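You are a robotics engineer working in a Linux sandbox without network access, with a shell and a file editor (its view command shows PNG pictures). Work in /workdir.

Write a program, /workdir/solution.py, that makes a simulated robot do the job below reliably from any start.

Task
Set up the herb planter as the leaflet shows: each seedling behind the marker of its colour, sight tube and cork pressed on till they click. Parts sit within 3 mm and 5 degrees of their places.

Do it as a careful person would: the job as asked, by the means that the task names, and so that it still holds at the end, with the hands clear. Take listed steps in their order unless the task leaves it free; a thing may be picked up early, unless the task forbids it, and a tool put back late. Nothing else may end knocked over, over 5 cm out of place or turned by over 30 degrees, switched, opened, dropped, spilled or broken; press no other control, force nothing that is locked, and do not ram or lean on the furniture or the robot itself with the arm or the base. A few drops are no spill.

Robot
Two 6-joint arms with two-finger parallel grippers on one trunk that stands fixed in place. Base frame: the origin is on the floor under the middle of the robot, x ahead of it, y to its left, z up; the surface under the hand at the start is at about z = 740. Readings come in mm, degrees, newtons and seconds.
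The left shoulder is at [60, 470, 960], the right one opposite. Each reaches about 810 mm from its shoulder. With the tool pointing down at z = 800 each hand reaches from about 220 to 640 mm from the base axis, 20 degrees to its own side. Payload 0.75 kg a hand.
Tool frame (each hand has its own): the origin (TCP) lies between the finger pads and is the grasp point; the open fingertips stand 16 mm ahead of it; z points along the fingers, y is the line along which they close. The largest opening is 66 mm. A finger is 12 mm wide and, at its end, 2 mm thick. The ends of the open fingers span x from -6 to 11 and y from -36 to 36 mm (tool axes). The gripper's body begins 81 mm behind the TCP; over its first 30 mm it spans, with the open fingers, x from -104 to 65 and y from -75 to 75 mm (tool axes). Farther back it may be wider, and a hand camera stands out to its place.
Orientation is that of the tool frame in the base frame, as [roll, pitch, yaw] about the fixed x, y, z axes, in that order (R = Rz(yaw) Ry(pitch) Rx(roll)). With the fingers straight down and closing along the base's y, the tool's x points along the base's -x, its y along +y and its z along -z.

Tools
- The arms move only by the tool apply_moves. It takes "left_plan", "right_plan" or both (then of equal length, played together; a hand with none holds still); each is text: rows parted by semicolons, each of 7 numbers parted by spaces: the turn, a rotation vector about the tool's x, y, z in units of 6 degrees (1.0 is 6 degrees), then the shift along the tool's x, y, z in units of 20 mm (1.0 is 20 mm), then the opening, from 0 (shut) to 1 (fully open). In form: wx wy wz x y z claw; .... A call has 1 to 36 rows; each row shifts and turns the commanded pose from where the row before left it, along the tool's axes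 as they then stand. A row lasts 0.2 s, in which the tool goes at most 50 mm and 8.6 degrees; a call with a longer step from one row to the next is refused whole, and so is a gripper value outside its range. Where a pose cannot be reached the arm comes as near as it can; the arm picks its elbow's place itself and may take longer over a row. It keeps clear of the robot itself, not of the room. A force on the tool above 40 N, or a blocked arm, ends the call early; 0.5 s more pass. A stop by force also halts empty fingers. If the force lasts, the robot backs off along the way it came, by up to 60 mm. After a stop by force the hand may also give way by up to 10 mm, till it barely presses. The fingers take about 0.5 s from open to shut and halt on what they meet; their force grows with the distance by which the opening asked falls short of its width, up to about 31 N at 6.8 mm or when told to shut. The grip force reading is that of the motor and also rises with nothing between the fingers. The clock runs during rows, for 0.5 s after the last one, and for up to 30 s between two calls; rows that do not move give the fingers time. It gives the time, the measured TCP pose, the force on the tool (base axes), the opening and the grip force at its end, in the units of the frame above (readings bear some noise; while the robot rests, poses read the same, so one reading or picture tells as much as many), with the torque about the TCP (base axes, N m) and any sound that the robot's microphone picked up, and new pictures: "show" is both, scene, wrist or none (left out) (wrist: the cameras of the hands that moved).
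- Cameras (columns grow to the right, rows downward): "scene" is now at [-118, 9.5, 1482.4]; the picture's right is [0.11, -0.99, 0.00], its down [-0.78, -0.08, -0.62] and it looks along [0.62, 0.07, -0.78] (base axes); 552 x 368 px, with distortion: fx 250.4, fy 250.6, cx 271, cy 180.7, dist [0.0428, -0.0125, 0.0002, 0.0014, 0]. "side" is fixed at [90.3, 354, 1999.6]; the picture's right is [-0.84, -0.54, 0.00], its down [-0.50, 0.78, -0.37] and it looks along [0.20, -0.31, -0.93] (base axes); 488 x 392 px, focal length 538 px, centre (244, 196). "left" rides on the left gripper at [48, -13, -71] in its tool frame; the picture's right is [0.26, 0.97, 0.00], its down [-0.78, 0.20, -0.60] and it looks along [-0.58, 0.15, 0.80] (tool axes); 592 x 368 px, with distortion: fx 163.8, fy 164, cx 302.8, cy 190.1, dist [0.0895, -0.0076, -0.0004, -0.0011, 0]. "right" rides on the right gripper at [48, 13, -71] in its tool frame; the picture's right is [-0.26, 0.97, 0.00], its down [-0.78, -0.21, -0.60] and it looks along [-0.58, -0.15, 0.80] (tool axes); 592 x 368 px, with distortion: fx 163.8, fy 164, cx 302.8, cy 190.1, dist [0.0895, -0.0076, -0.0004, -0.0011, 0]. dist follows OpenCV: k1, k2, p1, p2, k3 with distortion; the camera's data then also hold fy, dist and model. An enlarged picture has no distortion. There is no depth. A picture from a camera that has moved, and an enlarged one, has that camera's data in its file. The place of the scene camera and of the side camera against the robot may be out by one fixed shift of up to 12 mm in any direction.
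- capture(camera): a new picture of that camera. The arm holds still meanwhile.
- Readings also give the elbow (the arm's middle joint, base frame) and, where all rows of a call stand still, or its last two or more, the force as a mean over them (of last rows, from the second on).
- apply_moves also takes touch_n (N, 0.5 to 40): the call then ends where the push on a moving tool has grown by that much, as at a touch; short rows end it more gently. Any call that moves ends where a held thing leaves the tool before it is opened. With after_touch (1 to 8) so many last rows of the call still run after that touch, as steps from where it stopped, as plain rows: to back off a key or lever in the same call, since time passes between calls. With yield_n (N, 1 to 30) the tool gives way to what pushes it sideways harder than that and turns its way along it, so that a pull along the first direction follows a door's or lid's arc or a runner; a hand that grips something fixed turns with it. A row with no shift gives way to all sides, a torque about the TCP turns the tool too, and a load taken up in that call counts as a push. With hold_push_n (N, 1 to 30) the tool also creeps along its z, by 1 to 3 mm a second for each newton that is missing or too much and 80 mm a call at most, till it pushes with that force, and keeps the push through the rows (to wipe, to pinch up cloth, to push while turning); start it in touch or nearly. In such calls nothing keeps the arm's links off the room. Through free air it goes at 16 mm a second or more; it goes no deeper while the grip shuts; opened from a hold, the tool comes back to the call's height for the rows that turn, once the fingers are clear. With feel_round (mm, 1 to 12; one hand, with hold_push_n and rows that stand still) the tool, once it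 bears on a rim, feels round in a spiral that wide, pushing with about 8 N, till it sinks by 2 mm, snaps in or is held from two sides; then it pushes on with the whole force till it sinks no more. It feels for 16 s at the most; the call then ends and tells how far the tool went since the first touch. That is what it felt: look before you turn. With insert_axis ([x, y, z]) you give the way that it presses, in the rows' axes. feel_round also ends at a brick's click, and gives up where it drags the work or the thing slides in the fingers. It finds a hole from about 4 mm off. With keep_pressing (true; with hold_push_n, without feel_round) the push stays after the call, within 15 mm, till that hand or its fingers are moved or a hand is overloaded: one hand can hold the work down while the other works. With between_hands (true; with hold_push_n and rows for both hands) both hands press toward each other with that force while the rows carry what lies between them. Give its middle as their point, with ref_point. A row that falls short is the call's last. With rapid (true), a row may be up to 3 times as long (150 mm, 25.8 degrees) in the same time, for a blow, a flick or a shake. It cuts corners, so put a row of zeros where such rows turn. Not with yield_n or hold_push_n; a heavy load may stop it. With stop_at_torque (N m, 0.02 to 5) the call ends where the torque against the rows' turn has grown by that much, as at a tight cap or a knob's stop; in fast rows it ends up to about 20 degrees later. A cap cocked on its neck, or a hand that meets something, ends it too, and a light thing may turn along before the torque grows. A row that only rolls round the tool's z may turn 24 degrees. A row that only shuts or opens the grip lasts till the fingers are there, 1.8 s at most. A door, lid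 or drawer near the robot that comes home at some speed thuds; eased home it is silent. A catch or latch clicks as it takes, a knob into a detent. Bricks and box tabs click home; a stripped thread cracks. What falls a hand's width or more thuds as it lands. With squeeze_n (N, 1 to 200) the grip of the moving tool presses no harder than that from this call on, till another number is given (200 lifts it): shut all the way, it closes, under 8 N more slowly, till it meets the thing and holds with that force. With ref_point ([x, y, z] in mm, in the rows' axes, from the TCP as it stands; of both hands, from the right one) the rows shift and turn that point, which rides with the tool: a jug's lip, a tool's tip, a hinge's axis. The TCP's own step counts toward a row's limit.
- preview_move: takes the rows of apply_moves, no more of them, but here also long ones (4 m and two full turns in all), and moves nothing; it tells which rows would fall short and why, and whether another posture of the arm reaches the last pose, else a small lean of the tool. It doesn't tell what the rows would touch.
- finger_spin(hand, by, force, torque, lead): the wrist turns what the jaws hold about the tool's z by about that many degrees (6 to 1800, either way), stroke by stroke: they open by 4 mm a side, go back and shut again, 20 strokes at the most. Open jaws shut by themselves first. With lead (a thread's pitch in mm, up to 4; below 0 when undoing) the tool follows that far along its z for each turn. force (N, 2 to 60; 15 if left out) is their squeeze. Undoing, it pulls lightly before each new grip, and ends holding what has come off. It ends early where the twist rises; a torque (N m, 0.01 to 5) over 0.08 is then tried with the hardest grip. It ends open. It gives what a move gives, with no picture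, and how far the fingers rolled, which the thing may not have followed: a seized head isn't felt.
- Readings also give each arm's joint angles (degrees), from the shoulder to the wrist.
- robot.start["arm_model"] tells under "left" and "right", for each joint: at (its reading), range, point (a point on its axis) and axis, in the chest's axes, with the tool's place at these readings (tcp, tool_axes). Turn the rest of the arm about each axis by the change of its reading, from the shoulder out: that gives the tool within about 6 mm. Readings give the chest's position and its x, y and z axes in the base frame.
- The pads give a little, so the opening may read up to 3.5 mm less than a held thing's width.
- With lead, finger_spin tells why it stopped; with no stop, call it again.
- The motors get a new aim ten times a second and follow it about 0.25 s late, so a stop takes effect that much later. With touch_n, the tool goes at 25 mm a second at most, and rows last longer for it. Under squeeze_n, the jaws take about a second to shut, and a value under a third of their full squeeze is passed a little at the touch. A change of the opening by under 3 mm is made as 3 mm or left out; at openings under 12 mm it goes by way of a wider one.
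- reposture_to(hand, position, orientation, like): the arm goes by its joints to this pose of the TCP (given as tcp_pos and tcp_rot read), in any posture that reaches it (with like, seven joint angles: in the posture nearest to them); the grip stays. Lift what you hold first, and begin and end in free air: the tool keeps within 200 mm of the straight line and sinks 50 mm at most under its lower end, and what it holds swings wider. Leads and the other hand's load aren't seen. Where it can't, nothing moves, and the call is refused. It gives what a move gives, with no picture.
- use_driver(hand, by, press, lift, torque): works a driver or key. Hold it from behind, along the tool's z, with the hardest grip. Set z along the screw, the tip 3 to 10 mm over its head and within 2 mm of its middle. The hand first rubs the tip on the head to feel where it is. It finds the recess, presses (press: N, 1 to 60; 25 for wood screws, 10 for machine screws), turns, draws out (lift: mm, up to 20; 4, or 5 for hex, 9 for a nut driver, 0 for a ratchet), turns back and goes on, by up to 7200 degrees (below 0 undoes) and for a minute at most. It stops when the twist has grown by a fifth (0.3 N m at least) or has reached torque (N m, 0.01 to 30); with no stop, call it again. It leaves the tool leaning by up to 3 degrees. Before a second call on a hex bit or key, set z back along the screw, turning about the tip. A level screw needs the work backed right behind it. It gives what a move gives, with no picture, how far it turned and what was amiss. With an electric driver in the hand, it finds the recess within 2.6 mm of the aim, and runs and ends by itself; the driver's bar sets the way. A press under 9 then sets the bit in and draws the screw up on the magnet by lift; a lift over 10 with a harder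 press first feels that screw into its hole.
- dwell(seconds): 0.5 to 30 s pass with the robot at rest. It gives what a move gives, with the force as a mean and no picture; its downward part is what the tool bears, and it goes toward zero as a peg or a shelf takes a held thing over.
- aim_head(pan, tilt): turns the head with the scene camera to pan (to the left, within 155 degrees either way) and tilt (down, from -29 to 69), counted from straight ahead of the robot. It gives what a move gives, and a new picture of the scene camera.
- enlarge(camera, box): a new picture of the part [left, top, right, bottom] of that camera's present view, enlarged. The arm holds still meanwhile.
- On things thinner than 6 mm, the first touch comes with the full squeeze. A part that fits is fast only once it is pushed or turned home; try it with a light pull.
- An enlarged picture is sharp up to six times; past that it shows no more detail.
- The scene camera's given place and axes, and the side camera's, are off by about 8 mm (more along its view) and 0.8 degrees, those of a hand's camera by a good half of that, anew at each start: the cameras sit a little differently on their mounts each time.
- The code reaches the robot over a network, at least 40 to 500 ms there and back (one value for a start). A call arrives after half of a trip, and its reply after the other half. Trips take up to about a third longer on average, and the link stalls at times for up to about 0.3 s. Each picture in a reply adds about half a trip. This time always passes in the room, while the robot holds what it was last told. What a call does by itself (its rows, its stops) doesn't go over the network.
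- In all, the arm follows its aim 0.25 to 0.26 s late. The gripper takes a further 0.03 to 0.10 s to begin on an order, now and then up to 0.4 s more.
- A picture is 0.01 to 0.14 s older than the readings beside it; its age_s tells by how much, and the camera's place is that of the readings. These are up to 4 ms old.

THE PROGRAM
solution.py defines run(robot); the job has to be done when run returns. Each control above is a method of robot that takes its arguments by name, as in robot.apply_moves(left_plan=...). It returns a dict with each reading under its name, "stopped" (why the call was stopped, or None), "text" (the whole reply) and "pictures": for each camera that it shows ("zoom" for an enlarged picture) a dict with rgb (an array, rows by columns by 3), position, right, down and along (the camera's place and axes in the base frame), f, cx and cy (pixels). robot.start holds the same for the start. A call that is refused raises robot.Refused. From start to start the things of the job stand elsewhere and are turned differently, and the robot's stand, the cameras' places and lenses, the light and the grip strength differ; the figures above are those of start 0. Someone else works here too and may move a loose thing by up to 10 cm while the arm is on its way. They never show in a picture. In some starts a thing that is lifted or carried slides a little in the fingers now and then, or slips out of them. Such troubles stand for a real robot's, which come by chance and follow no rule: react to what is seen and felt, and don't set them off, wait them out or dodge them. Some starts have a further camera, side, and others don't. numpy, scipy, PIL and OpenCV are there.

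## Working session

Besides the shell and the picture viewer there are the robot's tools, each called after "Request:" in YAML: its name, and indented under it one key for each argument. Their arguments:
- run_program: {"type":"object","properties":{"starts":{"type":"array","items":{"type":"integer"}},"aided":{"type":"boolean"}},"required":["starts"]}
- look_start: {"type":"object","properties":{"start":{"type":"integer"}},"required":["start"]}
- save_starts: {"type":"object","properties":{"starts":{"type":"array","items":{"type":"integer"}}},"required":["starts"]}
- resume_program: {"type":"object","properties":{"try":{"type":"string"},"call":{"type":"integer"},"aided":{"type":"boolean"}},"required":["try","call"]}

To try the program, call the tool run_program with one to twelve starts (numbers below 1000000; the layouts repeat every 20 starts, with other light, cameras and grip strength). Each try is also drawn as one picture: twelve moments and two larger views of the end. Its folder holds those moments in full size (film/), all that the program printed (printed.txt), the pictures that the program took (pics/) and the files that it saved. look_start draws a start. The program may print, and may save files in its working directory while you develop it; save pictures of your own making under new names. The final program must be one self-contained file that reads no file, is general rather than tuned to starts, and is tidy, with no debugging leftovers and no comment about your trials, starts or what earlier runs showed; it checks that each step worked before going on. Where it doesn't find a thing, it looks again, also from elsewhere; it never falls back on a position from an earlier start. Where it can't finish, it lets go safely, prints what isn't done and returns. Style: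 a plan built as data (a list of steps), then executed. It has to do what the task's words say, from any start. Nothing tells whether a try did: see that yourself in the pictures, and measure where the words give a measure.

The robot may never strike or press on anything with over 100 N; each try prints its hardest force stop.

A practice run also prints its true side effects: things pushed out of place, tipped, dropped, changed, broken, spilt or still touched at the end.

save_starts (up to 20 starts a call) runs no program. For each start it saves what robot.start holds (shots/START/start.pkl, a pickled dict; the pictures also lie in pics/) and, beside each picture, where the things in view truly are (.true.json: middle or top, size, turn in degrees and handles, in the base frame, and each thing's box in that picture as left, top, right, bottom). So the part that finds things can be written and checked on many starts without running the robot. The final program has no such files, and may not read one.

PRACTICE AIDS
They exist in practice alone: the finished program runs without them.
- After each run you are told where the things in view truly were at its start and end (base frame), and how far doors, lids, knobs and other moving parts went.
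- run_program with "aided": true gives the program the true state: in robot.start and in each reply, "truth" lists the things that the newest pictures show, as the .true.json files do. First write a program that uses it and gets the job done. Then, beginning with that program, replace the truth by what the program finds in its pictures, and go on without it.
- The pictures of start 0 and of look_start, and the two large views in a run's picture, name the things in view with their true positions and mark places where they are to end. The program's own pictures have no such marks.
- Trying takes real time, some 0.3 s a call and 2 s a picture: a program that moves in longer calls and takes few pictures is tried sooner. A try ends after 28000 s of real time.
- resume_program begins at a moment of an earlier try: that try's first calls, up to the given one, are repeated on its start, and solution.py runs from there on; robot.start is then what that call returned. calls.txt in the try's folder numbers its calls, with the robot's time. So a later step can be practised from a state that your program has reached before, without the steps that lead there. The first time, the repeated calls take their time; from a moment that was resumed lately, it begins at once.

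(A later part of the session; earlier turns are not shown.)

```bash
cd /workdir && cat dev/opt.json && wc -l src/*.py && cat src/10_base.py src/20_shapes.py src/25_kit.py
```

```text
{"drops":4}
    89 src/10_base.py
   166 src/20_shapes.py
   167 src/25_kit.py
   409 src/30_vision.py
    62 src/40_chain.py
   263 src/45_bench.py
   274 src/50_hand.py
   265 src/55_reach.py
   376 src/60_job.py
  2071 total
"""Sets up the herb planter: float, deck, sight tube, cork, pots, seedlings and markers.

The head camera maps the kit by fitting models of the parts to the edges in its pictures. Each
hand is then steered by its own camera, which sees the held part and its place at once.
Lengths are in mm, angles in degrees unless a name says otherwise, poses are 4 x 4 matrices.
"""
from copy import copy
from dataclasses import dataclass, replace
from itertools import chain, product
from operator import itemgetter

import cv2
import numpy as np
from scipy.spatial import ConvexHull
from scipy.spatial.transform import Rotation

UP = np.array([0.0, 0.0, 1.0])
FIRST = itemgetter(0)


class Trouble(Exception):
    """A step did not go as planned."""


# ---------------------------------------------------------------------------------- poses

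def turn(vector):
    """The rotation matrix of a rotation vector."""
    return cv2.Rodrigues(np.radians(np.asarray(vector, float)))[0]


def turn_of(matrix):
    """The rotation vector of a rotation matrix."""
    return np.degrees(Rotation.from_matrix(matrix).as_rotvec())


def pose(place=(0, 0, 0), axes=None):
    out = np.eye(4)
    out[:3, 3] = place
    if axes is not None:
        out[:3, :3] = axes
    return out


def upright(place, yaw=0.0):
    return pose(place, turn([0, 0, yaw]))


def inverse(frame):
    return np.linalg.inv(frame)


def carry(frame, points):
    return np.asarray(points, float) @ frame[:3, :3].T + frame[:3, 3]


def nudged(frame, step):
    """The frame shifted by step[:3] and turned about its own origin by step[3:], in outer axes."""
    return pose(frame[:3, 3] + step[:3], turn(step[3:]) @ frame[:3, :3])


def step_between(start, end):
    return np.r_[end[:3, 3] - start[:3, 3], turn_of(end[:3, :3] @ start[:3, :3].T)]


def raised(frame, height):
    return pose(frame[:3, 3] + height * UP, frame[:3, :3])


def yaw_of(frame):
    return np.degrees(np.arctan2(frame[1, 0] - frame[0, 1], frame[0, 0] + frame[1, 1]))


def lean_of(frame):
    return np.degrees(np.arccos(np.clip(frame[2, 2], -1, 1)))


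def fallen(frame):
    return lean_of(frame) > 30


def norm(vector):
    return float(np.linalg.norm(vector))


def unit(vectors):
    return vectors / np.maximum(np.linalg.norm(vectors, axis=-1, keepdims=True), 1e-9)


# ---------------------------------------------------------------------------------- shapes

COLOURS = {
    'board': (205, 180, 155), 'blue': (52, 78, 128), 'bamboo': (196, 128, 64),
    'clay': (200, 86, 58), 'walnut': (135, 84, 50), 'cork': (205, 148, 92),
    'red': (225, 48, 40), 'white': (225, 200, 185), 'glass': (150, 150, 148),
    'purple': (100, 44, 105), 'yellow': (200, 148, 30), 'orange': (205, 80, 26),
    'soil': (84, 60, 48), 'ink': (40, 38, 34),
    'table': (205, 160, 122), 'unknown': (128, 128, 128),
}
STUFF = {name: index for index, name in enumerate(COLOURS)}


def tones(rgb):
    """Logarithmic colour, in which light and colour cast are mere offsets."""
    return np.log(np.asarray(rgb, np.float32) + 12.0)


def tint(tone):
    return tone - tone.mean(axis=-1, keepdims=True)


TONES = tones(list(COLOURS.values()))
GLOSS = np.array([name in ('blue', 'purple', 'yellow', 'orange', 'red') for name in COLOURS])


class Shape:
    """The surfaces of a thing, to trace rays and gaps, and the edges that pictures show of it."""

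    def __init__(self):
        self.bands, self.blocks, self.limbs, self.curves = [], [], [], []
        self.corners = np.zeros((0, 3))

    def lathe(self, stuff, profile, rings=(), limbs=(), at=(0, 0)):
        """A turned surface; rings and limbs number the profile's points and spans that show."""
        for index, ((r0, z0), (r1, z1)) in enumerate(zip(profile, profile[1:])):
            self.bands.append((*at, r0, z0, r1, z1, STUFF[stuff]))
            if index in limbs:
                self.limbs.append((*at, r0, z0, r1, z1))
        for index in rings:
            self.ring(*profile[index], at)
        radius, heights = max(r for r, _ in profile), [z for _, z in profile]
        self._extend([at[0] - radius, at[1] - radius, min(heights)],
                     [at[0] + radius, at[1] + radius, max(heights)])
        return self

    def hull(self, stuff, points, holes=()):
        """A convex solid, with upright holes (x, y, radius) through it."""
        planes = np.unique(np.round(ConvexHull(points).equations, 6), axis=0)
        self.blocks.append((planes, STUFF[stuff], holes))
        self._extend(*points)
        return self

    def box(self, stuff, xs, ys, zs, holes=()):
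        return self.hull(stuff, [(x, y, z) for x in xs for y in ys for z in zs], holes)

    def ring(self, radius, height, at=(0, 0)):
        angle = np.linspace(0, 2 * np.pi, max(24, int(radius * 8)), endpoint=False)
        cos, sin = np.cos(angle), np.sin(angle)
        self.curves.append((np.c_[at[0] + radius * cos, at[1] + radius * sin, 0 * cos + height],
                            np.c_[-sin, cos, 0 * cos]))
        return self

    def line(self, start, end, trim=0.7):
        self.curves.append(self._line(start, end, trim))
        return self

    def frame(self, xs, ys, height, trim=0.7):
        """The four edges of a level rectangle."""
        for x in xs:
            self.line((x, ys[0], height), (x, ys[1], height), trim)
        for y in ys:
            self.line((xs[0], y, height), (xs[1], y, height), trim)
        return self

    @staticmethod
    def _line(start, end, trim):
        start, end = np.array(start, float), np.array(end, float)
        length, way = norm(end - start), unit(end - start)
        run = np.linspace(trim, length - trim, max(3, int(length / 0.8)))
        return start + run[:, None] * way, np.tile(way, (len(run), 1))

    def _extend(self, *points):
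        self.corners = np.vstack([self.corners, points])
        self.low, self.high = self.corners.min(axis=0), self.corners.max(axis=0)
        self.middle = (self.low + self.high) / 2

    def edges(self, eye):
        """Points and tangents of each edge, with the outlines of round faces as seen from eye."""
        curves = list(self.curves)
        for x, y, r0, z0, r1, z1 in self.limbs:
            reach = max(np.hypot(eye[0] - x, eye[1] - y), 1e-6)
            cos = (r0 + (r1 - r0) * (eye[2] - z0) / (z1 - z0)) / reach
            for sign in (1, -1) if abs(cos) < 0.97 else ():
                angle = np.arctan2(eye[1] - y, eye[0] - x) + sign * np.arccos(cos)
                curves.append(self._line(*[(x + r * np.cos(angle), y + r * np.sin(angle), z)
                                           for r, z in ((r0, z0), (r1, z1))], 0.7))
        return curves

    def cloud(self, stride=8):
        """Some points of the shape's edges."""
        return np.vstack([points[::stride] for points, _ in self.curves])

    def resting(self, axes):
        """The pose in which the shape, turned to these axes, lies on the level round the origin."""
        foot = (self.cloud() @ axes[2]).min() if axes[2, 2] < 0.99 else 0
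        return pose((*-axes[:2] @ self.middle, -foot), axes)

    def pitched(self, pitch, yaw=0.0):
        return self.resting(turn(yaw * UP) @ turn([0, pitch, 0]))

    def clearance(self, points):
        """A lower bound of each point's distance from the shape, with its hollows filled."""
        gaps = [(points @ planes[:, :3].T + planes[:, 3]).max(axis=1)
                for planes, _, _ in self.blocks]
        for x, y, r0, z0, r1, z1, _ in self.bands:
            gaps.append(np.maximum(np.hypot(points[:, 0] - x, points[:, 1] - y) - max(r0, r1),
                                   np.abs(points[:, 2] - (z0 + z1) / 2) - abs(z1 - z0) / 2))
        return np.min(gaps, axis=0)

    def trace(self, eye, rays):
        """For each unit ray from eye: the distance to the first surface, its stuff and normal."""
        depth, stuff = np.full(len(rays), np.inf), np.full(len(rays), -1)
        normal = np.zeros((len(rays), 3))
        rays = np.where(np.abs(rays) < 1e-9, 1e-9, rays)
        ends = np.stack([(self.low - 0.1 - eye) / rays, (self.high + 0.1 - eye) / rays])
        near = np.flatnonzero(ends.max(axis=0).min(axis=1) > ends.min(axis=0).max(axis=1).clip(0))
        if not len(near):
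            return depth, stuff, normal
        rays = rays[near]

        def hit(t, valid, kind, facing):
            valid = valid & (t > 0) & (t < depth[near])
            depth[near[valid]], stuff[near[valid]] = t[valid], kind
            normal[near[valid]] = np.broadcast_to(facing, rays.shape)[valid]

        for x, y, r0, z0, r1, z1, kind in self.bands:
            flat = eye[:2] - (x, y)
            if z0 == z1:
                t = (z0 - eye[2]) / rays[:, 2]
                radius = np.linalg.norm(flat + t[:, None] * rays[:, :2], axis=1)
                hit(t, (radius - r0) * (radius - r1) <= 0, kind, UP)
                continue
            slope = (r1 - r0) / (z1 - z0)
            r_eye, r_ray = r0 + slope * (eye[2] - z0), slope * rays[:, 2]
            a = (rays[:, :2] ** 2).sum(axis=1) - r_ray ** 2 + 1e-12
            b = rays[:, :2] @ flat - r_eye * r_ray
            square = b * b - a * (flat @ flat - r_eye ** 2)
            for sign in (1, -1):
                t = (sign * np.sqrt(square.clip(0)) - b) / a
                z = eye[2] + t * rays[:, 2]
                out = np.c_[unit(flat + t[:, None] * rays[:, :2]), 0 * t - slope]
                hit(t, (square > 0) & ((z - z0) * (z - z1) <= 0), kind, unit(out))
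        for planes, kind, holes in self.blocks:
            slant = rays @ planes[:, :3].T + 1e-12
            t = -(planes[:, :3] @ eye + planes[:, 3]) / slant
            entries = np.where(slant < 0, t, -np.inf)
            entry = entries.max(axis=1)
            valid = entry < np.where(slant > 0, t, np.inf).min(axis=1)
            for x, y, radius in holes:
                valid &= np.linalg.norm(eye[:2] + entry[:, None] * rays[:, :2] - (x, y),
                                        axis=1) > radius
            hit(entry, valid, kind, planes[entries.argmax(axis=1), :3])
        return depth, stuff, normal


# ---------------------------------------------------------------------------------- the kit

TABLE = 740.0
BOARD = np.array([170.0, 235.0, 12.0])
PITCH = 70.0
WELL, FILLER, POCKET = (0.0, 123.3), (0.0, -123.3), -44.6
HERBS = {'basil': ('purple', 77), 'chives': ('yellow', 90), 'parsley': ('orange', 70)}


def board_shape():
    """The potting board, with the rack for the markers and the stand for the float."""
    xs, ys, rack = (-BOARD[0], BOARD[0]), (-BOARD[1], BOARD[1]), ((-60, 120), (-223, -187.3))
    shape = Shape().box('board', xs, ys, (-BOARD[2], 0)).frame(xs, ys, 0, 12)
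    shape.box('walnut', *rack, (0, 16)).frame(*rack, 16, 4).frame(*rack, 0, 4)
    return shape.lathe('walnut', [(17.8, 0), (17.8, 12.3), (11.3, 12.3), (11.3, 0)], (0, 1, 2),
                       at=(-40, 200))


def trough_shape():
    shape = Shape().box('blue', (-31, 31), (-146, 146), (0, 4))
    for sign in (1, -1):
        shape.box('blue', (sign * 30.7, sign * 36.8), (-150, 150), (0, 51))
        shape.box('blue', (-35, 35), (sign * 146.3, sign * 152.3), (0, 51))
        shape.box('blue', (sign * 26.5, sign * 30.7), (-146.3, 146.3), (0, 44))
        shape.box('blue', (-31, 31), (sign * 141.3, sign * 146.3), (0, 44))
    for height in (0, 51):
        shape.frame((-36.8, 36.8), (-152.3, 152.3), height, 8)
    shape.frame((-30.7, 30.7), (-146.3, 146.3), 51).frame((-26.5, 26.5), (-141.3, 141.3), 44)
    shape.lathe('blue', [(14.7, 4), (14.7, 30.3), (11.8, 30.3), (11.8, 4)], (1, 2), at=WELL)
    rims = [((-50.9, -36.8), 11.8, 22), ((-50.9, -36.8), 11.8, 46), ((-47.5, -41.7), 7, 46),
            ((-47.5, -41.7), 7, 22)]
    for y in (PITCH, 0, -PITCH):
        corners = np.array([[(xs[end], y + sign * half, z) for xs, half, z in rims]
                            for end, sign in ((0, -1), (0, 1), (1, 1), (1, -1), (0, -1))])
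        for start, end, shown in zip(corners, corners[1:], ((0, 1, 2), (1, 2), (2,), (1, 2))):
            shape.hull('blue', [*start, *end])
            for rim in shown:
                shape.line(start[rim], end[rim])
    return shape


def deck_shape():
    holes = [(0, y, 21.6) for y in (PITCH, 0, -PITCH)] + [(*FILLER, 11.75)]
    shape = Shape().box('bamboo', (-30, 30), (-145, 145), (0, 15), holes)
    for height in (0, 15):
        shape.frame((-30, 30), (-145, 145), height, 4)
    for x, y, radius in holes:
        shape.lathe('bamboo', [(radius, 0), (radius, 15)], (0, 1), at=(x, y))
    return shape.lathe('bamboo', [(8.4, 15), (8.4, 21), (7.5, 23), (5.6, 23), (5.6, 0)], (1, 3),
                       at=WELL)


def float_shape():
    shape = Shape().lathe('white', [(0, 0), (10, 0), (10, 17), (3.8, 20)], (2,), (1,))
    return shape.lathe('red', [(3.8, 20), (3.8, 63), (2.5, 65.3), (0, 66)], (0,), (0,))


def tube_shape():
    shape = Shape().lathe('glass', [(12.85, 0.4), (12.85, 43.8), (11, 45), (0, 45)], (0, 1), (0,))
    for stuff, height in (('ink', 12.1), ('blue', 34.1)):
        shape.lathe(stuff, [(12.95, height), (12.95, height + 1.2)], (0, 1))
    return shape


def cork_shape():
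    return Shape().lathe('cork', [(0, 0), (10.7, 0.3), (11.7, 11.8), (16, 11.8), (16, 24),
                                  (15, 25.5), (0, 26)], (1, 3, 5), (1, 3))


def pot_shape():
    return Shape().lathe('clay', [(0, 0), (18.2, 0.3), (21, 26.3), (26, 26.3), (26, 38),
                                  (17.2, 37.6), (15, 4), (0, 4)], (1, 3, 4, 5), (1, 3))


def seedling_shape(colour, height):
    shape = Shape().lathe(colour, [(0, 0), (14.3, 0.5), (16.1, 20), (16.8, 49), (15.3, 50)],
                          (1, 4), (1, 2))
    shape.lathe('soil', [(15.3, 50), (0, 50)])
    return shape.lathe('unknown', [(6, 50), (16, 65), (16, height), (0, height)])


def marker_shape(colour):
    half, shape = [(4.5, 0), (6, 3), (6, 30), (18, 32), (18, 54)], Shape()
    for piece in (half[:3], half[2:]):
        shape.hull(colour, [(x, sign * y, z) for x in (-2, 2) for sign in (1, -1) for y, z in piece])
    outline = half + [(-y, z) for y, z in half[::-1]] + half[:1]
    for x, (start, end) in product((-2, 2), zip(outline, outline[1:])):
        shape.line((x, *start), (x, *end))
    return shape


@dataclass(eq=False)
class Kind:
    """A sort of part and how to hold it.

    The fingertips reach down to the height low, and lean by tilt at the most. Each of the holds is
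    (y, width): where along the part they close and how wide it is there. A part that is not round
    may be gripped awry by the headings. falls are the pitches at which it may lie when it has been
    dropped. floor is the half size and the height of a face on which other parts may land.
    """
    shape: Shape
    colour: str
    low: float = 0.0
    holds: tuple = ()
    squeeze: float = 200.0
    tilt: int = 45
    round: bool = False
    headings: tuple = (0,)
    falls: tuple = ()
    floor: tuple = None
    sockets: tuple = ()


KINDS = {
    'trough': Kind(trough_shape(), 'blue', floor=(30, 146, 4)),
    'board': Kind(board_shape(), 'board', floor=(*BOARD[:2], 0)),
    'deck': Kind(deck_shape(), 'bamboo', 7.2,
                 ((PITCH / 2, 28), (-PITCH / 2, 28), (118, 54), (-118, 54)),
                 tilt=30, floor=(30, 145, 15)),
    'pot': Kind(pot_shape(), 'clay', 28.2, ((0, 52),), 14, round=True, falls=(73, 180)),
    **{f'{herb} seedling': Kind(seedling_shape(colour, height), colour, 37.2, ((0, 33),), 14,
                                round=True, falls=(87,))
       for herb, (colour, height) in HERBS.items()},
    **{f'{herb} marker': Kind(marker_shape(colour), colour, 35, ((0, 36),), tilt=70,
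                              headings=(-15, -10, -5, 0, 5, 10, 15), falls=(90,),
                              sockets=((-40, -205), (30, -205), (100, -205)))
       for herb, (colour, _) in HERBS.items()},
    'float': Kind(float_shape(), 'red', 49, ((0, 7),), 14, round=True, falls=(90,),
                  sockets=((-40, 200),)),
    'tube': Kind(tube_shape(), 'glass', 21, ((0, 26),), round=True, falls=(90, 180)),
    'cork': Kind(cork_shape(), 'cork', 15.4, ((0, 32),), round=True, falls=(90, 180)),
}


@dataclass(eq=False)
class Step:
    """One step of the leaflet: a part of this kind goes to the place at, in the frame of base.

    clear is the height over that seat at which the part is free of the base. Each of the gates is
    (height, depth, slant): there the part meets an opening, and it is in once it has sunk by that
    depth. A long part is slanted, so that its end (that far from its middle) goes in first. sights
    are points of the base to look at, where the part hides its place.
    """
    name: str
    kind: str
    base: str
    at: tuple
    clear: float
    gates: tuple = ()
    end: float = 0.0
    sights: tuple = ()
    clicks: bool = False


ROW = (('basil', PITCH), ('chives', 0.0), ('parsley', -PITCH))
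PLAN = [
    Step('float', 'float', 'trough', (*WELL, 7), 44, ((23.5, 6, 0),)),
    Step('deck', 'deck', 'trough', (0, 0, 44), 30, ((29, 6, 0), (7, 4.5, 2)), end=145,
         sights=((-40, PITCH, 50), (-40, -PITCH, 50))),
    Step('sight tube', 'tube', 'deck', (*WELL, 16.5), 14, ((6.5, 4, 0),), clicks=True),
    Step('cork', 'cork', 'deck', (*FILLER, 4), 11, ((11, 5, 0),), clicks=True),
    *[Step(f'{herb} pot', 'pot', 'deck', (0, y, -10.3), 26, ((25.5, 6, 0),)) for herb, y in ROW],
    *[Step(f'{herb} seedling', f'{herb} seedling', f'{herb} pot', (0, 0, 4.5), 34, ((33, 6, 0),))
      for herb, _ in sorted(ROW, key=lambda entry: HERBS[entry[0]][1])],
    *[Step(f'{herb} marker', f'{herb} marker', 'trough', (POCKET, y, 28), 18, ((18, 8, 0),))
      for herb, y in ROW],
]
```

```bash
cd /workdir && cat src/55_reach.py
```

```text
# ---------------------------------------------------------------------------------- reach

PAD = np.array([2.0, 0.0, 12.0])
TIP = np.array([7.0, 0.0, 16.0])
LIFT = 28.0
HOVER = 10.0
SPARE = 13.0


def tool_axes(heading, tilt):
    """The tool's axes when its fingers point down, tilted out toward heading."""
    return turn([0, 0, heading]) @ turn([0, -tilt, 0]) @ np.diag([-1.0, 1, -1])


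def wires(pairs, spacing):
    return np.vstack([np.linspace(a, b, int(norm(np.subtract(b, a)) / spacing) + 2)
                      for a, b in pairs])


def cage(low, high):
    corners = box_corners(low, high)
    return [(a, b) for a in corners for b in corners if (a < b).sum() == 1 and (a > b).sum() == 0]


FINGER = wires([((-6, 0, 16), (-26, 6.6, -50)), ((11, 0, 16), (12, 6.6, -50)),
                ((-6, 2.9, 16), (-26, 24, -50)), ((11, 2.9, 16), (21, 30, -50)),
                ((2, 2.9, 16), (0, 28, -50)), ((33, 6, -48), (33, 31, -48)),
                ((33, 6, -60), (33, 31, -60))], 3)
HOUSING = wires(cage((-30, -75, -111), (30, 75, -81)) + cage((-104, -35, -140), (-30, 35, -81))
                + cage((42, -25, -95), (65, 25, -65)) + cage((-35, -35, -200), (35, 35, -111)), 9)


def clearances(bench, points, others):
    """The least distance of the points from each of the other parts."""
    gaps = []
    for other in others:
        shape, local = other.kind.shape, carry(inverse(other.pose), points)
        near = ((local > shape.low - 30) & (local < shape.high + 30)).all(axis=1)
        gaps.append(shape.clearance(local[near]).min() if near.any() else 30.0)
    return np.array(gaps + [(points[:, 2] - bench.board.pose[2, 3] + BOARD[2]).min()])


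def housing_clearances(bench, tool, others):
    """As clearances, for the gripper's body, which also keeps off the leaflet and other kits."""
    points = carry(tool, HOUSING)
    local = carry(inverse(bench.board.pose), points)
    beside = np.maximum(local[:, 2] - 35, BOARD[1] + 20 - np.abs(local[:, 1]))
    behind = BOARD[0] + 35 + 0.15 * local[:, 2] - local[:, 0]
    return np.r_[clearances(bench, points, others), beside.min(), behind.min()]


def fingers_at(tool, gap):
    return carry(tool, np.vstack(finger_points(FINGER, gap)))


@dataclass(eq=False)
class Grip:
    """One hand on a part: the tool's pose in the part's frame and the part's width there.

    A grip that is already made has some leeway, in mm, against the limits of a planned one.
    """
    hand: Hand
    tool: np.ndarray
    width: float
    cost: float = 0.0
    spare: float = SPARE
    leeway: float = 0.0

    @property
    def opening(self):
        return min(self.width + self.spare, Hand.WIDEST)


def rise_over(part, tool):
    """How far the tool rises from its grip till its fingertips are over the part."""
    top = carry(part.pose, box_corners(part.kind.shape.low, part.kind.shape.high))[:, 2].max()
    return top - carry(tool, FINGER)[:, 2].min() + 8


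def grips_on(kind, hands):
    """Each way to hold a kind of part that stands upright."""
    for hand, (y, width), heading, tilt in product(hands, kind.holds, kind.headings,
                                                   range(10, kind.tilt + 1, 5)):
        axes = tool_axes(heading, tilt)
        place = (0, y, kind.low - (FINGER @ axes[2]).min()) - axes @ PAD * (1, 1, 0)
        yield Grip(hand, pose(place, axes), width,
                   ((tilt - 20) / 45) ** 2 + abs(heading) / 12 + abs(y) / 200)


def fallen_grips_on(kind, hands):
    """Each way to hold a kind of part that has fallen over. The fingertips may graze the ground."""
    for hand, (y, width), pitch, heading, tilt in product(hands, kind.holds, kind.falls, (0, 180),
                                                          range(-35, 46, 10)):
        rest, axes = kind.shape.pitched(pitch), tool_axes(heading, tilt)
        place = carry(rest, (0, y, kind.low + 8)) - axes @ PAD
        place[2] = max(place[2], -(FINGER @ axes[2]).min())
        yield Grip(hand, inverse(rest) @ pose(place, axes), width, (tilt / 60) ** 2)


def pinches_on(part, hands):
    """Random ways to take hold of a part from above, by whatever piece comes between the jaws."""
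    random, shape = np.random.default_rng(), part.kind.shape
    points = carry(part.pose, shape.cloud(2))
    for hand in hands * 1500:
        lean = random.normal(0, 15, 2)
        axes = turn((*lean, 0)) @ tool_axes(random.uniform(-180, 180), 0)
        place = random.choice(points) @ axes - PAD + (0, 0, random.uniform(-1.4, 6))
        local = points @ axes - place
        local = local[(np.abs(local[:, 0] - PAD[0]) < 6) & (local[:, 2] < PAD[2] + 1.5)]
        ends = local[[local[:, 1].argmin(), local[:, 1].argmax()]]
        tool = inverse(part.pose) @ pose(axes @ (place + (0, ends[:, 1].mean(), 0)), axes)
        skew, width, _ = np.abs(ends[1] - ends[0])
        grip = Grip(hand, tool, width, skew / 12 + width / 60 + (norm(lean) / 40) ** 2
                    + norm(carry(tool, PAD) - shape.middle) / 40, 9)
        if width > 3 and shape.clearance(fingers_at(tool, grip.opening)).min() > 2:
            yield grip


def touches_on(kind, hands):
    """Each way to set the shut fingertips on the top of a kind of part."""
    for hand, tilt in product(hands, range(5, 46, 5)):
        axes = tool_axes(0, tilt)
        yield Grip(hand, pose(kind.shape.high[2] * UP - axes @ TIP, axes), 0, (tilt / 30) ** 2, 0)


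def posture_cost(grip, tool, rise):
    """Grows as the arm nears its full length, the wrist gets straight or twisted, or the tool flat."""
    hand = grip.hand
    stretch = max(norm(hand.gauge.arm(raised(tool, height))) for height in (0, rise))
    if stretch > hand.LONGEST + grip.leeway:
        return np.inf
    angles, limits = hand.gauge.posture(tool), hand.chain.limits
    spare = np.minimum(angles - limits[:, 0], limits[:, 1] - angles) / (5, 1, 1, 8, 8, 8)
    return np.exp((stretch - hand.LONGEST) / 10) + np.exp((18 - angles[4]) / 6) \
        + (angles[3] / 100) ** 2 + (angles[5] / 150) ** 2 + np.exp(4 - 2 * spare.min()) \
        + (max(128 - lean_of(tool), 0) / 10) ** 2


def crowding_cost(bench, part, grip, tool, graze):
    """Grows as the open fingers, raised by graze, or the gripper's body come near other things."""
    others = bench.known(part)
    fingers = clearances(bench, fingers_at(raised(tool, graze), grip.opening), others)
    housing = housing_clearances(bench, tool, others)
    if min(fingers.min() - 0.8, housing.min() - 5) < -grip.leeway:
        return np.inf
    return np.exp(-fingers / 2.5).sum() + 2 * np.exp(-housing / 6).sum()


def stances(bench, part, frame, grips, rise):
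    """For each grip on the part at frame: its least cost, and the part's spin that gives that."""
    spins = yaws(0, 175, 10) if part.kind.round and abs(frame[2, 2]) > 0.7 else [np.eye(4)]
    table = dict.fromkeys(grips, (np.inf, None))
    for grip in table:
        for cost, spin in sorted(((posture_cost(grip, frame @ spin @ grip.tool, rise), spin)
                                  for spin in spins), key=FIRST):
            if cost >= min(table[grip][0], 30):
                break
            cost += crowding_cost(bench, part, grip, frame @ spin @ grip.tool,
                                  3 if fallen(frame) else 1.4)
            table[grip] = min(table[grip], (cost, spin), key=FIRST)
    return table


def stops(bench, part, attitudes, berths=(), margin=12):
    """Steps to free places where the part could wait, each with the part's attitude there."""
    shape = part.kind.shape
    places = [(replace(step, name='stop'), np.eye(4)) for step in berths]
    places += [(Step('stop', part.name, 'board', tuple(spot), 5), attitude) for spot, attitude
               in product(sorted(lattice(np.eye(4), BOARD[:2] - 35, 45), key=norm), attitudes)]
    for step, attitude in places:
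        frame = bench.seat(step) @ attitude
        others = bench.known(part, bench.board, bench.placed(step.base))
        edges = np.vstack([carry(other.pose, other.kind.shape.cloud())
                           for other in [bench.board, *others]])
        gaps = clearances(bench, carry(frame, shape.cloud()), others)[:-1]
        if min([*gaps, shape.clearance(carry(inverse(frame), edges)).min()]) > margin:
            yield step, attitude


def next_carry(bench, hands, part, step):
    """The best carry toward the step's place, if any: straight there, or to a stop for a new grip.

    Returns the grip, the part's spin in it, the step that it ends with and the attitude there.
    """
    kind, holders = part.kind, [hand for hand in hands if hand.part is part]
    lying, stands = fallen(part.last if holders else part.pose), kind.round or not kind.sockets
    grips = [*grips_on(kind, hands), *fallen_grips_on(kind, hands * int(lying))]
    rise = max(kind.shape.high[2] - kind.low + 7, LIFT)
    starts = {Grip(hand, inverse(hand.hold), hand.held_gap, leeway=3): (0, np.eye(4))
              for hand in holders} or stances(bench, part, part.pose, grips, rise)
    starts = {grip: start for grip, start in starts.items() if start[0] < np.inf}
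    attitudes = [np.eye(4)] * stands + [kind.shape.pitched(pitch, yaw) for pitch, yaw
                                        in product(kind.falls[:int(lying)], range(0, 360, 30))]
    places = stops(bench, part, attitudes, [] if stands else bench.berths(part))
    best, rest = (np.inf, None), {}
    for tried, (place, attitude) in enumerate(chain([(step, np.eye(4))], places)):
        if best[0] < 3.15 + 0.15 * tried or tried > 120 or not starts:
            break
        table = stances(bench, part, bench.seat(place) @ attitude, [*grips, *starts],
                        max(rise, place.clear + HOVER))
        onward = 2 + min(table[grip][0] + rest[grip] for grip in grips) if rest else 0
        costs = {grip: grip.cost + cost + onward for grip, (cost, _) in table.items()}
        rest = {grip: min(costs[grip], rest.get(grip, np.inf)) for grip in grips}
        for grip, (cost, spin) in starts.items():
            if cost + costs[grip] < best[0]:
                best = (cost + costs[grip], (grip, spin, place, attitude @ table[grip][1]))
    return best[1]


def way_out(bench, hands, part):
    """A pinch on a part that lies too awkwardly for a proper grip, and its pose in the open."""
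    def cost(grip, frame):
        return grip.cost + posture_cost(grip, frame @ grip.tool, LIFT) \
            + crowding_cost(bench, part, grip, frame @ grip.tool, 1)

    ranked = sorted(((cost(grip, part.pose), grip) for grip in pinches_on(part, hands)), key=FIRST)
    attitude = raised(part.kind.shape.resting((inverse(bench.board.pose) @ part.pose)[:3, :3]), 3)
    frames = [bench.seat(step) @ attitude for step, _ in stops(bench, part, [attitude], margin=29)]
    for (start, grip), frame in product(ranked[:20], frames):
        if start + cost(grip, frame) < 9:
            return grip, frame
    raise Trouble(f'no hand can get at the {part.name}')


def lift_for(bench, hand):
    """How far the hand has to rise for the part in it to come free."""
    points = carry(hand.pose @ hand.hold, hand.part.kind.shape.cloud())
    return next((height for height in np.arange(LIFT, 90, 8)
                 if clearances(bench, points + height * UP, bench.known()).min() > 3), LIFT)


def within_reach(hand, frame):
    """The frame, drawn toward the shoulder till the arm reaches it."""
    while norm(hand.gauge.arm(frame)) > hand.LONGEST:
        frame = pose(frame[:3, 3] - 3 * unit(hand.gauge.arm(frame) * (1, 1, 0)), frame[:3, :3])
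    return frame


def way_to(bench, hand, goal):
    """Three stretches of joint angles (up, across, down) that keep clear of all that is mapped."""
    others, ways = bench.known(), []

    def over(frame, height):
        return within_reach(hand, raised(frame, max(height - frame[2, 3], 0)))

    def gap(angles):
        tool = hand.gauge.pose(angles)
        points = fingers_at(tool, hand.gap if hand.part else max(hand.gap, hand.opening))
        if hand.part:
            points = np.vstack([points, carry(tool @ hand.hold, hand.part.kind.shape.cloud())])
        return min(clearances(bench, points, others).min(),
                   housing_clearances(bench, tool, others).min())

    lowest = min(hand.pose[2, 3], goal[2, 3])
    ends = max(6 - gap(hand.angles), 0)
    for height in np.arange(lowest + 10, lowest + 200, 20):
        up = hand.line(hand.angles, over(hand.pose, height), 20)
        across = hand.swing(up[-1], over(goal, height), 30 if hand.part else 40)
        down = hand.line(across[-1], goal, 15)
        between = [(a + b) / 2 for a, b in zip([up[-1], *across], across)]
        least = min(min(map(gap, across + between)) - 8, min(map(gap, up + down)) + ends)
        ways.append((least, [up, across, down]))
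        if least > 5:
            break
    return max(ways, key=FIRST)[1]
```

```bash
cd /workdir && cat src/60_job.py
```

```text
# ---------------------------------------------------------------------------------- the job

IN_HAND = np.array([1.5, 0.5, 1.5, 1.0, 3.0, 2.0])
LOOSE = np.array([3, 3, 0, 0, 0, 2.0])
TUMBLED = np.array([0, 0, 1.5, 3, 3, 3])
SEARCHES = ((1, (4, 2)), (1, (8, 4, 2)), (3, (24, 10, 4, 2)))
DITHER = np.array([(0, 0), (0, 0), (1, 0), (-1, 0), (0, 1), (0, -1), (2, 0), (-2, 0), (1, 1), (-1, -1),
                   (1, -1), (-1, 1), (2, 1), (-2, -1), (2, -1), (-2, 1)]) * (0.9, 0.7)
TRIES, MOVES = 9, 40


class Job:
    """Carries out the plan, step by step, and checks each step with the cameras."""

    def __init__(self, robot):
        self.robot, self.bench = robot, Bench(robot)
        self.hands = [Hand(robot, side) for side in ('left', 'right')]
        self.doubted = set()

    def park(self, hand):
        if hand.parked:
            return
        if self.bench.board.pose is None:
            hand.move(hand.home, 35)
        else:
            hand.follow(sum(way_to(self.bench, hand, hand.home), []))
        hand.parked = True

    def travel(self, hand, goal):
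        """Takes the hand over the kit to goal, with the other one out of the way."""
        for other in self.hands:
            if other is not hand:
                self.park(other)
        hand.follow(sum(way_to(self.bench, hand, goal), []))

    def survey(self):
        for hand in self.hands:
            self.park(hand)
        self.bench.survey([hand.part for hand in self.hands])

    def calibrate(self, hand):
        """Finds the hand's camera on its mount, and by that camera the hand on the map."""
        trough, side = self.bench.trough, np.sign(hand.chain.shoulder[1])
        shots = [(View(self.robot.start['pictures'][hand.side]),
                  self.robot.start[f'{hand.side}_finger_gap'])]
        for place, heading, opening in (((-170, 220, 170), 10, 20), ((-150, 130, 160), -10, 40),
                                        ((-70, 60, 150), -25, 60)):
            hand.opening = opening
            goal = pose(carry(trough.pose, np.multiply(place, (1, side, 1))),
                        tool_axes(heading * side, 25))
            self.travel(hand, within_reach(hand, goal))
            shots.append((hand.picture(), hand.gap))
        view = shots[-1][0]
        view.mount, sharpness = find_mount(hand.given_mount, shots)
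        places = np.vstack([lattice(raised(trough.pose, rise), (70, 70), 5)
                            for rise in (-24, -12, 0, 12, 24)])
        found = scan(view, hand.pose, trough.kind.shape, yaws(yaw_of(trough.pose), 12, 3), places, 5)
        bodies = [part.body() for part in self.bench.known()] + [finger_masks(hand.gap)]
        fit = max((Fit(trough.pose @ inverse(seen) @ hand.pose, (8, 8, 8, 3, 3, 3), bodies).run(
            [view], (30, 10, 5, 3)) for seen in distinct(found, 3)), key=lambda fit: fit.support)
        if fit.support < FOUND or sharpness < 0.3:
            raise Trouble(f'the {hand.side} camera does not find the kit')
        hand.mount, hand.calibrated = view.mount, True
        hand.gauge.learn(hand.angles, fit.bearer, fit.doubt)

    def look(self, hand, focus=None, spots=(), slack=None):
        """Finds by its camera where the hand, the part in it and the focus part are.

        The picture is enlarged round each of the spots. With slack, the focus part has to show.
        """
        bench, view, best = self.bench, hand.picture(), (-np.inf,)
        spread = 1.5 * hand.gauge.spread(hand.angles) + (1, 1, 1, 0.3, 0.3, 0.3)
        for width, reaches in SEARCHES:
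            bodies = bench.bodies({} if slack is None else {focus: np.multiply(slack, width)})
            needed = {} if slack is None else {focus: bodies[focus]}
            if hand.part:
                bodies[hand.part] = needed[hand.part] = Body(
                    hand.part.kind.shape, hand.hold, IN_HAND * width, True,
                    pivot=carry(inverse(hand.hold), PAD))
            fit = Fit(hand.pose, spread * width, [*bodies.values(), finger_masks(hand.gap)])
            fit.run([view], reaches)
            supports = [fit.support] + [body.support for body in needed.values() if body.seen > 12]
            strain = (fit.way_back() / fit.slacks * width)[
                [0] + [1 + fit.loose.index(body) for body in needed.values()]]
            score = sum(supports) - 0.02 * np.log1p((strain ** 2).sum(axis=1)).sum()
            best = max(best, (score, fit, bodies, needed, min(supports)), key=FIRST)
            if best[-1] > (SURE if reaches[0] < 7 else FOUND):
                break
        _, fit, bodies, needed, _ = best
        fit.run([view] + [enlarged(self.robot, hand.side, view, fit.bearer,
                                   spot + box_corners([-24] * 3, [24] * 3)) for spot in spots],
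                (2, 2))
        for part, body in needed.items():
            if not body.shows():
                raise Trouble(f'the {hand.side} camera does not show the {part.name} where it was')
        if fit.support < SHOWN:
            raise Trouble(f'the {hand.side} camera does not show the kit where it was')
        hand.gauge.learn(hand.angles, fit.bearer, fit.doubt)
        change = hand.pose @ inverse(fit.bearer)
        for part in bench.known(bench.board) if focus else ():
            if bench.stack(part)[0] is bench.stack(focus)[0] and bodies[part].shows():
                frame = bodies[part].pose
                bench.shift(part, pose((*carry(change, frame[:3, 3])[:2], frame[2, 3]),
                                       frame[:3, :3]))
        if hand.part:
            hand.hold = bodies[hand.part].pose
        return bodies

    def arrive(self, hand, goal, *sight):
        """Takes the hand to goal and looks, also whether a loose part is gone from its place."""
        self.travel(hand, goal)
        for part, body in self.look(hand, *sight).items():
            if body.seen > 60 and body.support < 0.15 and not part.step and not body.rides \
                    and norm(body.before(hand.pose @ hand.mount)[:3, 3]) > 120 \
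                    and part not in self.doubted:
                self.doubted.add(part)
                raise Trouble(f'the {part.name} seems to have been moved')

    def scout(self, part):
        """Searches with the hands' cameras for a part that the head misses, from where it was."""
        board = self.bench.board.pose
        last = (board if part.last is None else part.last)[:3, 3]
        tiles = sorted(lattice(board, (150, 240), (150, 160)), key=lambda tile: norm(tile - last))
        for x, y, _ in (last, *tiles):
            tile, hand = pose((x, y, board[2, 3])), self.hands[int(y < 0)]
            hand.opening = hand.WIDEST
            self.arrive(hand, within_reach(hand, tile @ pose((-20, 0, 160), tool_axes(0, 10))))
            view = enlarged(self.robot, hand.side, hand.picture(), hand.pose,
                            carry(tile, box_corners((-90, -110, 0), (90, 110, 0))))
            part.pose = self.bench.search(part, view, hand.pose, (tile, (90, 110)),
                                          [finger_masks(hand.gap)])
            if part.pose is not None:
                return
        raise Trouble(f'no {part.name} is in sight')

    def grasp(self, part, grip, squeeze):
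        """Lowers the open fingers round the part and shuts them."""
        hand, rise = grip.hand, rise_over(part, part.pose @ grip.tool)
        tumbled = lean_of(part.pose) > 2
        slack = LOOSE + TUMBLED * tumbled

        def goal():
            return part.pose @ grip.tool

        hand.opening = grip.opening
        self.arrive(hand, raised(goal(), rise + HOVER), part, (), slack)
        hand.follow(hand.line(hand.angles, raised(goal(), rise), 6))
        hand.move(hand.hover(goal(), PAD, 7), 6)
        self.look(hand, part, [carry(goal(), PAD)], slack / 2)
        for _ in range(4):
            hand.line_up(goal(), PAD)
            hand.sink(PAD, carry(goal(), PAD)[2] + 2 * tumbled, 3 * tumbled)
            if norm(carry(hand.pose, PAD) - carry(goal(), PAD)) < 2.5 + 1.5 * tumbled:
                break
        if tumbled:
            hand.relax()
        hand.set_fingers(0, squeeze_n=squeeze)

    def fetch(self, part, grip):
        """Grips the part and lifts it clear, with a wiggle where it binds in a socket."""
        hand = grip.hand
        self.grasp(part, grip, part.kind.squeeze)
        if not max(grip.width - 6, 2) < hand.gap < grip.width + 4:
            hand.set_fingers(grip.opening)
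            raise Trouble(f'the grip on the {part.name} has missed')
        hand.part, hand.hold, hand.held_gap = part, inverse(hand.pose) @ part.pose, hand.gap
        hand.heard = ''
        part.lose(part.pose)
        self.look(hand, spots=[carry(hand.pose, PAD)])
        rise = lift_for(self.bench, hand)
        hand.move(raised(part.last, 2) @ inverse(hand.hold), 5, free=False)
        for yaw in (0, 2, -2, 4, -4):
            goal = raised(part.last @ upright((0, 0, 0), yaw), rise)
            hand.move(goal @ inverse(hand.hold), 5, free=False)
            if (hand.pose @ hand.hold)[2, 3] > goal[2, 3] - 13:
                return
        self.let_go(hand)
        raise Trouble(f'the {part.name} is stuck')

    def dislodge(self, part):
        """Pinches a part that lies awkwardly, lets it down in the open and looks how it lies."""
        grip, frame = way_out(self.bench, self.hands, part)
        hand = grip.hand
        self.grasp(part, grip, 10)
        hand.part, hand.hold, hand.held_gap = part, inverse(grip.tool), min(hand.gap, 5)
        part.lose(part.pose)
        hand.move(raised(hand.pose, LIFT), 5, free=False)
        self.travel(hand, raised(frame @ grip.tool, LIFT))
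        hand.move(frame @ grip.tool, 5, free=False)
        self.let_go(hand)
        part.lose(part.pose)
        self.survey()

    def put(self, hand, step, spin):
        """Brings the held part to its place, taps it into each opening, and lets go of it there."""
        part, bench, base = hand.part, self.bench, self.bench.placed(step.base)
        side = np.sign(step.end * inverse(hand.hold)[1, 3])
        end = pose((0, side * step.end, 0))

        def goal(height, aside=(0, 0), slant=0):
            return bench.seat(step) @ end @ pose((*aside, height), turn([-side * slant, 0, 0])) \
                @ inverse(end) @ spin @ inverse(hand.hold)

        def tip():
            return (hand.hold @ end)[:3, 3]

        def heights():
            ends = carry(hand.pose @ hand.hold, [end[:3, 3], -end[:3, 3]])
            return ends[:, 2] - (bench.seat(step) @ spin)[2, 3]

        def sights():
            return carry(base.pose, step.sights or [step.at + step.clear * UP])

        def look():
            self.look(hand, base, sights())

        def enters(height, depth, slant, aside):
            aside = (spin @ inverse(hand.hold))[:2, :2] @ aside - (0, side * slant / 2)
            hand.move(hand.hover(goal(height, aside, slant), tip(), 6), 5)
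            look()
            hand.line_up(goal(height, aside, slant), tip())
            if hand.sink(tip(), bench.seat(step)[2, 3] + height, depth):
                look()
            return heights()[0] < height - depth + 1.5

        def seats(shove):
            aside = (0, side * shove)
            if step.end:
                hand.move(goal(3, aside, step.gates[-1][2]), 4, free=False)
            hand.move(goal(-2, aside), 4, free=False)
            look()
            if heights().max() > 1.5 + 1.5 * step.clicks:
                hand.push(goal(heights().mean()), hand.hold[:3, 3], 5)
                look()
            return heights().max() < 3.5 + 1.5 * step.clicks

        self.arrive(hand, goal(step.clear + HOVER), base, sights(),
                    None if base is bench.board else STANDING)
        if not (all(any(enters(*gate, aside) for aside in DITHER) for gate in step.gates)
                and any(seats(shove) for shove in (3, 6, 0))):
            raise Trouble(f'the {part.name} does not go into its place')
        self.let_go(hand)
        self.check(hand, part, step, spin)

    def let_go(self, hand):
        part = hand.part
        hand.relax()
        part.pose, hand.part = hand.pose @ hand.hold, None
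        hand.set_fingers(hand.gap + SPARE)
        hand.move(raised(hand.pose, rise_over(part, hand.pose)), 5)

    def check(self, hand, part, step, spin):
        """Looks at a part that was let go, and notes the step as done if it sits in its place."""
        seat = self.bench.seat(step)

        def settled():
            off = inverse(seat) @ part.pose @ inverse(spin)
            return seat @ upright(off[:3, 3] * (1, 1, 0), yaw_of(off)) @ spin

        part.pose = settled()
        self.look(hand, part, [carry(part.pose, part.kind.low * UP)], (2, 2, 1.5, 0.7, 0.7, 1))
        off, part.pose = step_between(seat @ spin, part.pose), settled()
        if off[2] > 2.5 + 3 * step.clicks or step.gates and norm(off[:2]) > 4:
            raise Trouble(f'the {part.name} does not sit in its place')
        part.step, part.clicked = step if step in PLAN else None, 'snap' in hand.heard

    def press(self, part):
        """Presses a part home with the shut fingertips, harder and harder till it clicks."""
        table = stances(self.bench, part, part.pose, touches_on(part.kind, self.hands), HOVER)
        grip = min(table, key=lambda grip: grip.cost + table[grip][0])
        hand, spin = grip.hand, table[grip][1]

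        def goal():
            return part.pose @ spin @ grip.tool

        hand.opening, hand.heard = 0, ''
        self.arrive(hand, raised(goal(), 2 * HOVER), part, (), STANDING)
        hand.move(hand.hover(goal(), TIP, 8), 5)
        hand.line_up(goal(), TIP)
        hand.sink(TIP, carry(goal(), TIP)[2] + 1)
        for force in (8, 13, 18, 23, 28, 32):
            hand.push(goal(), TIP, force)
            part.clicked = 'snap' in hand.heard
            if part.clicked:
                break
        hand.relax()
        hand.move(raised(hand.pose, 2 * HOVER), 5)
        if not part.clicked:
            raise Trouble(f'the {part.name} has not clicked')

    def done(self, step):
        part = self.bench.placed(step.name)
        return part is not None and (part.clicked or not step.clicks)

    def advance(self, step):
        """Makes the next move toward a step: a search, a grip, a carry or a press."""
        held = [hand.part for hand in self.hands if hand.part]
        for hand in self.hands:
            if not hand.calibrated:
                return self.calibrate(hand)
        for part in self.bench.parts:
            if part.pose is None and not held:
                return self.scout(part)
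        if self.bench.placed(step.name):
            return self.press(self.bench.placed(step.name))
        seat = self.bench.seat(step)[:3, 3]
        free = [part for part in self.bench.known() if part.name == step.kind and not part.step]
        part = held[0] if held else max(free, key=lambda part: (
            norm(part.pose[:3, 3] - seat) < 30 or lean_of(part.pose) > 5, part.pose[1, 3]))
        route = next_carry(self.bench, self.hands, part, step)
        if not route and (held or lean_of(part.pose) < 5):
            raise Trouble(f'no hand can bring the {part.name} to its place')
        if not route:
            return self.dislodge(part)
        grip, spin, place, last_spin = route
        if held:
            return self.put(grip.hand, place, last_spin)
        part.pose = part.pose @ spin
        return self.fetch(part, grip)

    def recover(self):
        """Opens the fingers that have lost their hold, draws the hands up and maps the bench anew."""
        for hand in self.hands:
            if hand.part and not hand.holds:
                hand.part.lose(hand.pose @ hand.hold)
                hand.part = None
            if not hand.part and hand.opening == 0:
                hand.set_fingers(hand.gap + SPARE)
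            if hand.calibrated and not hand.parked:
                hand.move(within_reach(hand, raised(hand.pose, LIFT + HOVER)), 5)
        self.survey()

    def put_back(self):
        """Sets a part that is still held down where it was taken from."""
        for hand in self.hands:
            if hand.holds:
                goal = hand.part.last @ inverse(hand.hold)
                self.travel(hand, raised(goal, LIFT + HOVER))
                hand.move(raised(goal, 5), 5, free=False)
                hand.sink(hand.hold[:3, 3], hand.part.last[2, 3])
                self.let_go(hand)

    def succeeds(self, action, *args):
        """Runs an action. Tells whether it went through, and prints the trouble if not."""
        try:
            action(*args)
        except (Trouble, self.robot.Refused) as trouble:
            print('Trouble:', trouble)
            return False
        return True

    def carry_out(self, step):
        """Works at a step till it is done, and sets out anew after each trouble."""
        troubles, mapped = 0, self.bench.board.pose is not None
        self.doubted.clear()
        for _ in range(MOVES):
            if troubles == TRIES or mapped and self.done(step):
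                break
            mapped = self.succeeds(self.advance, step) if mapped else self.succeeds(self.recover)
            troubles += not mapped
        return self.done(step)


def run(robot):
    job = Job(robot)
    for _ in range(2):
        for step in PLAN:
            if not job.carry_out(step):
                break
        job.succeeds(job.put_back)
        job.succeeds(job.recover) or job.succeeds(job.recover)
        left = [step.name for step in PLAN if not job.done(step)]
        if not left:
            print('The planter is set up.')
            return
    print('Not done:', ', '.join(left))
```

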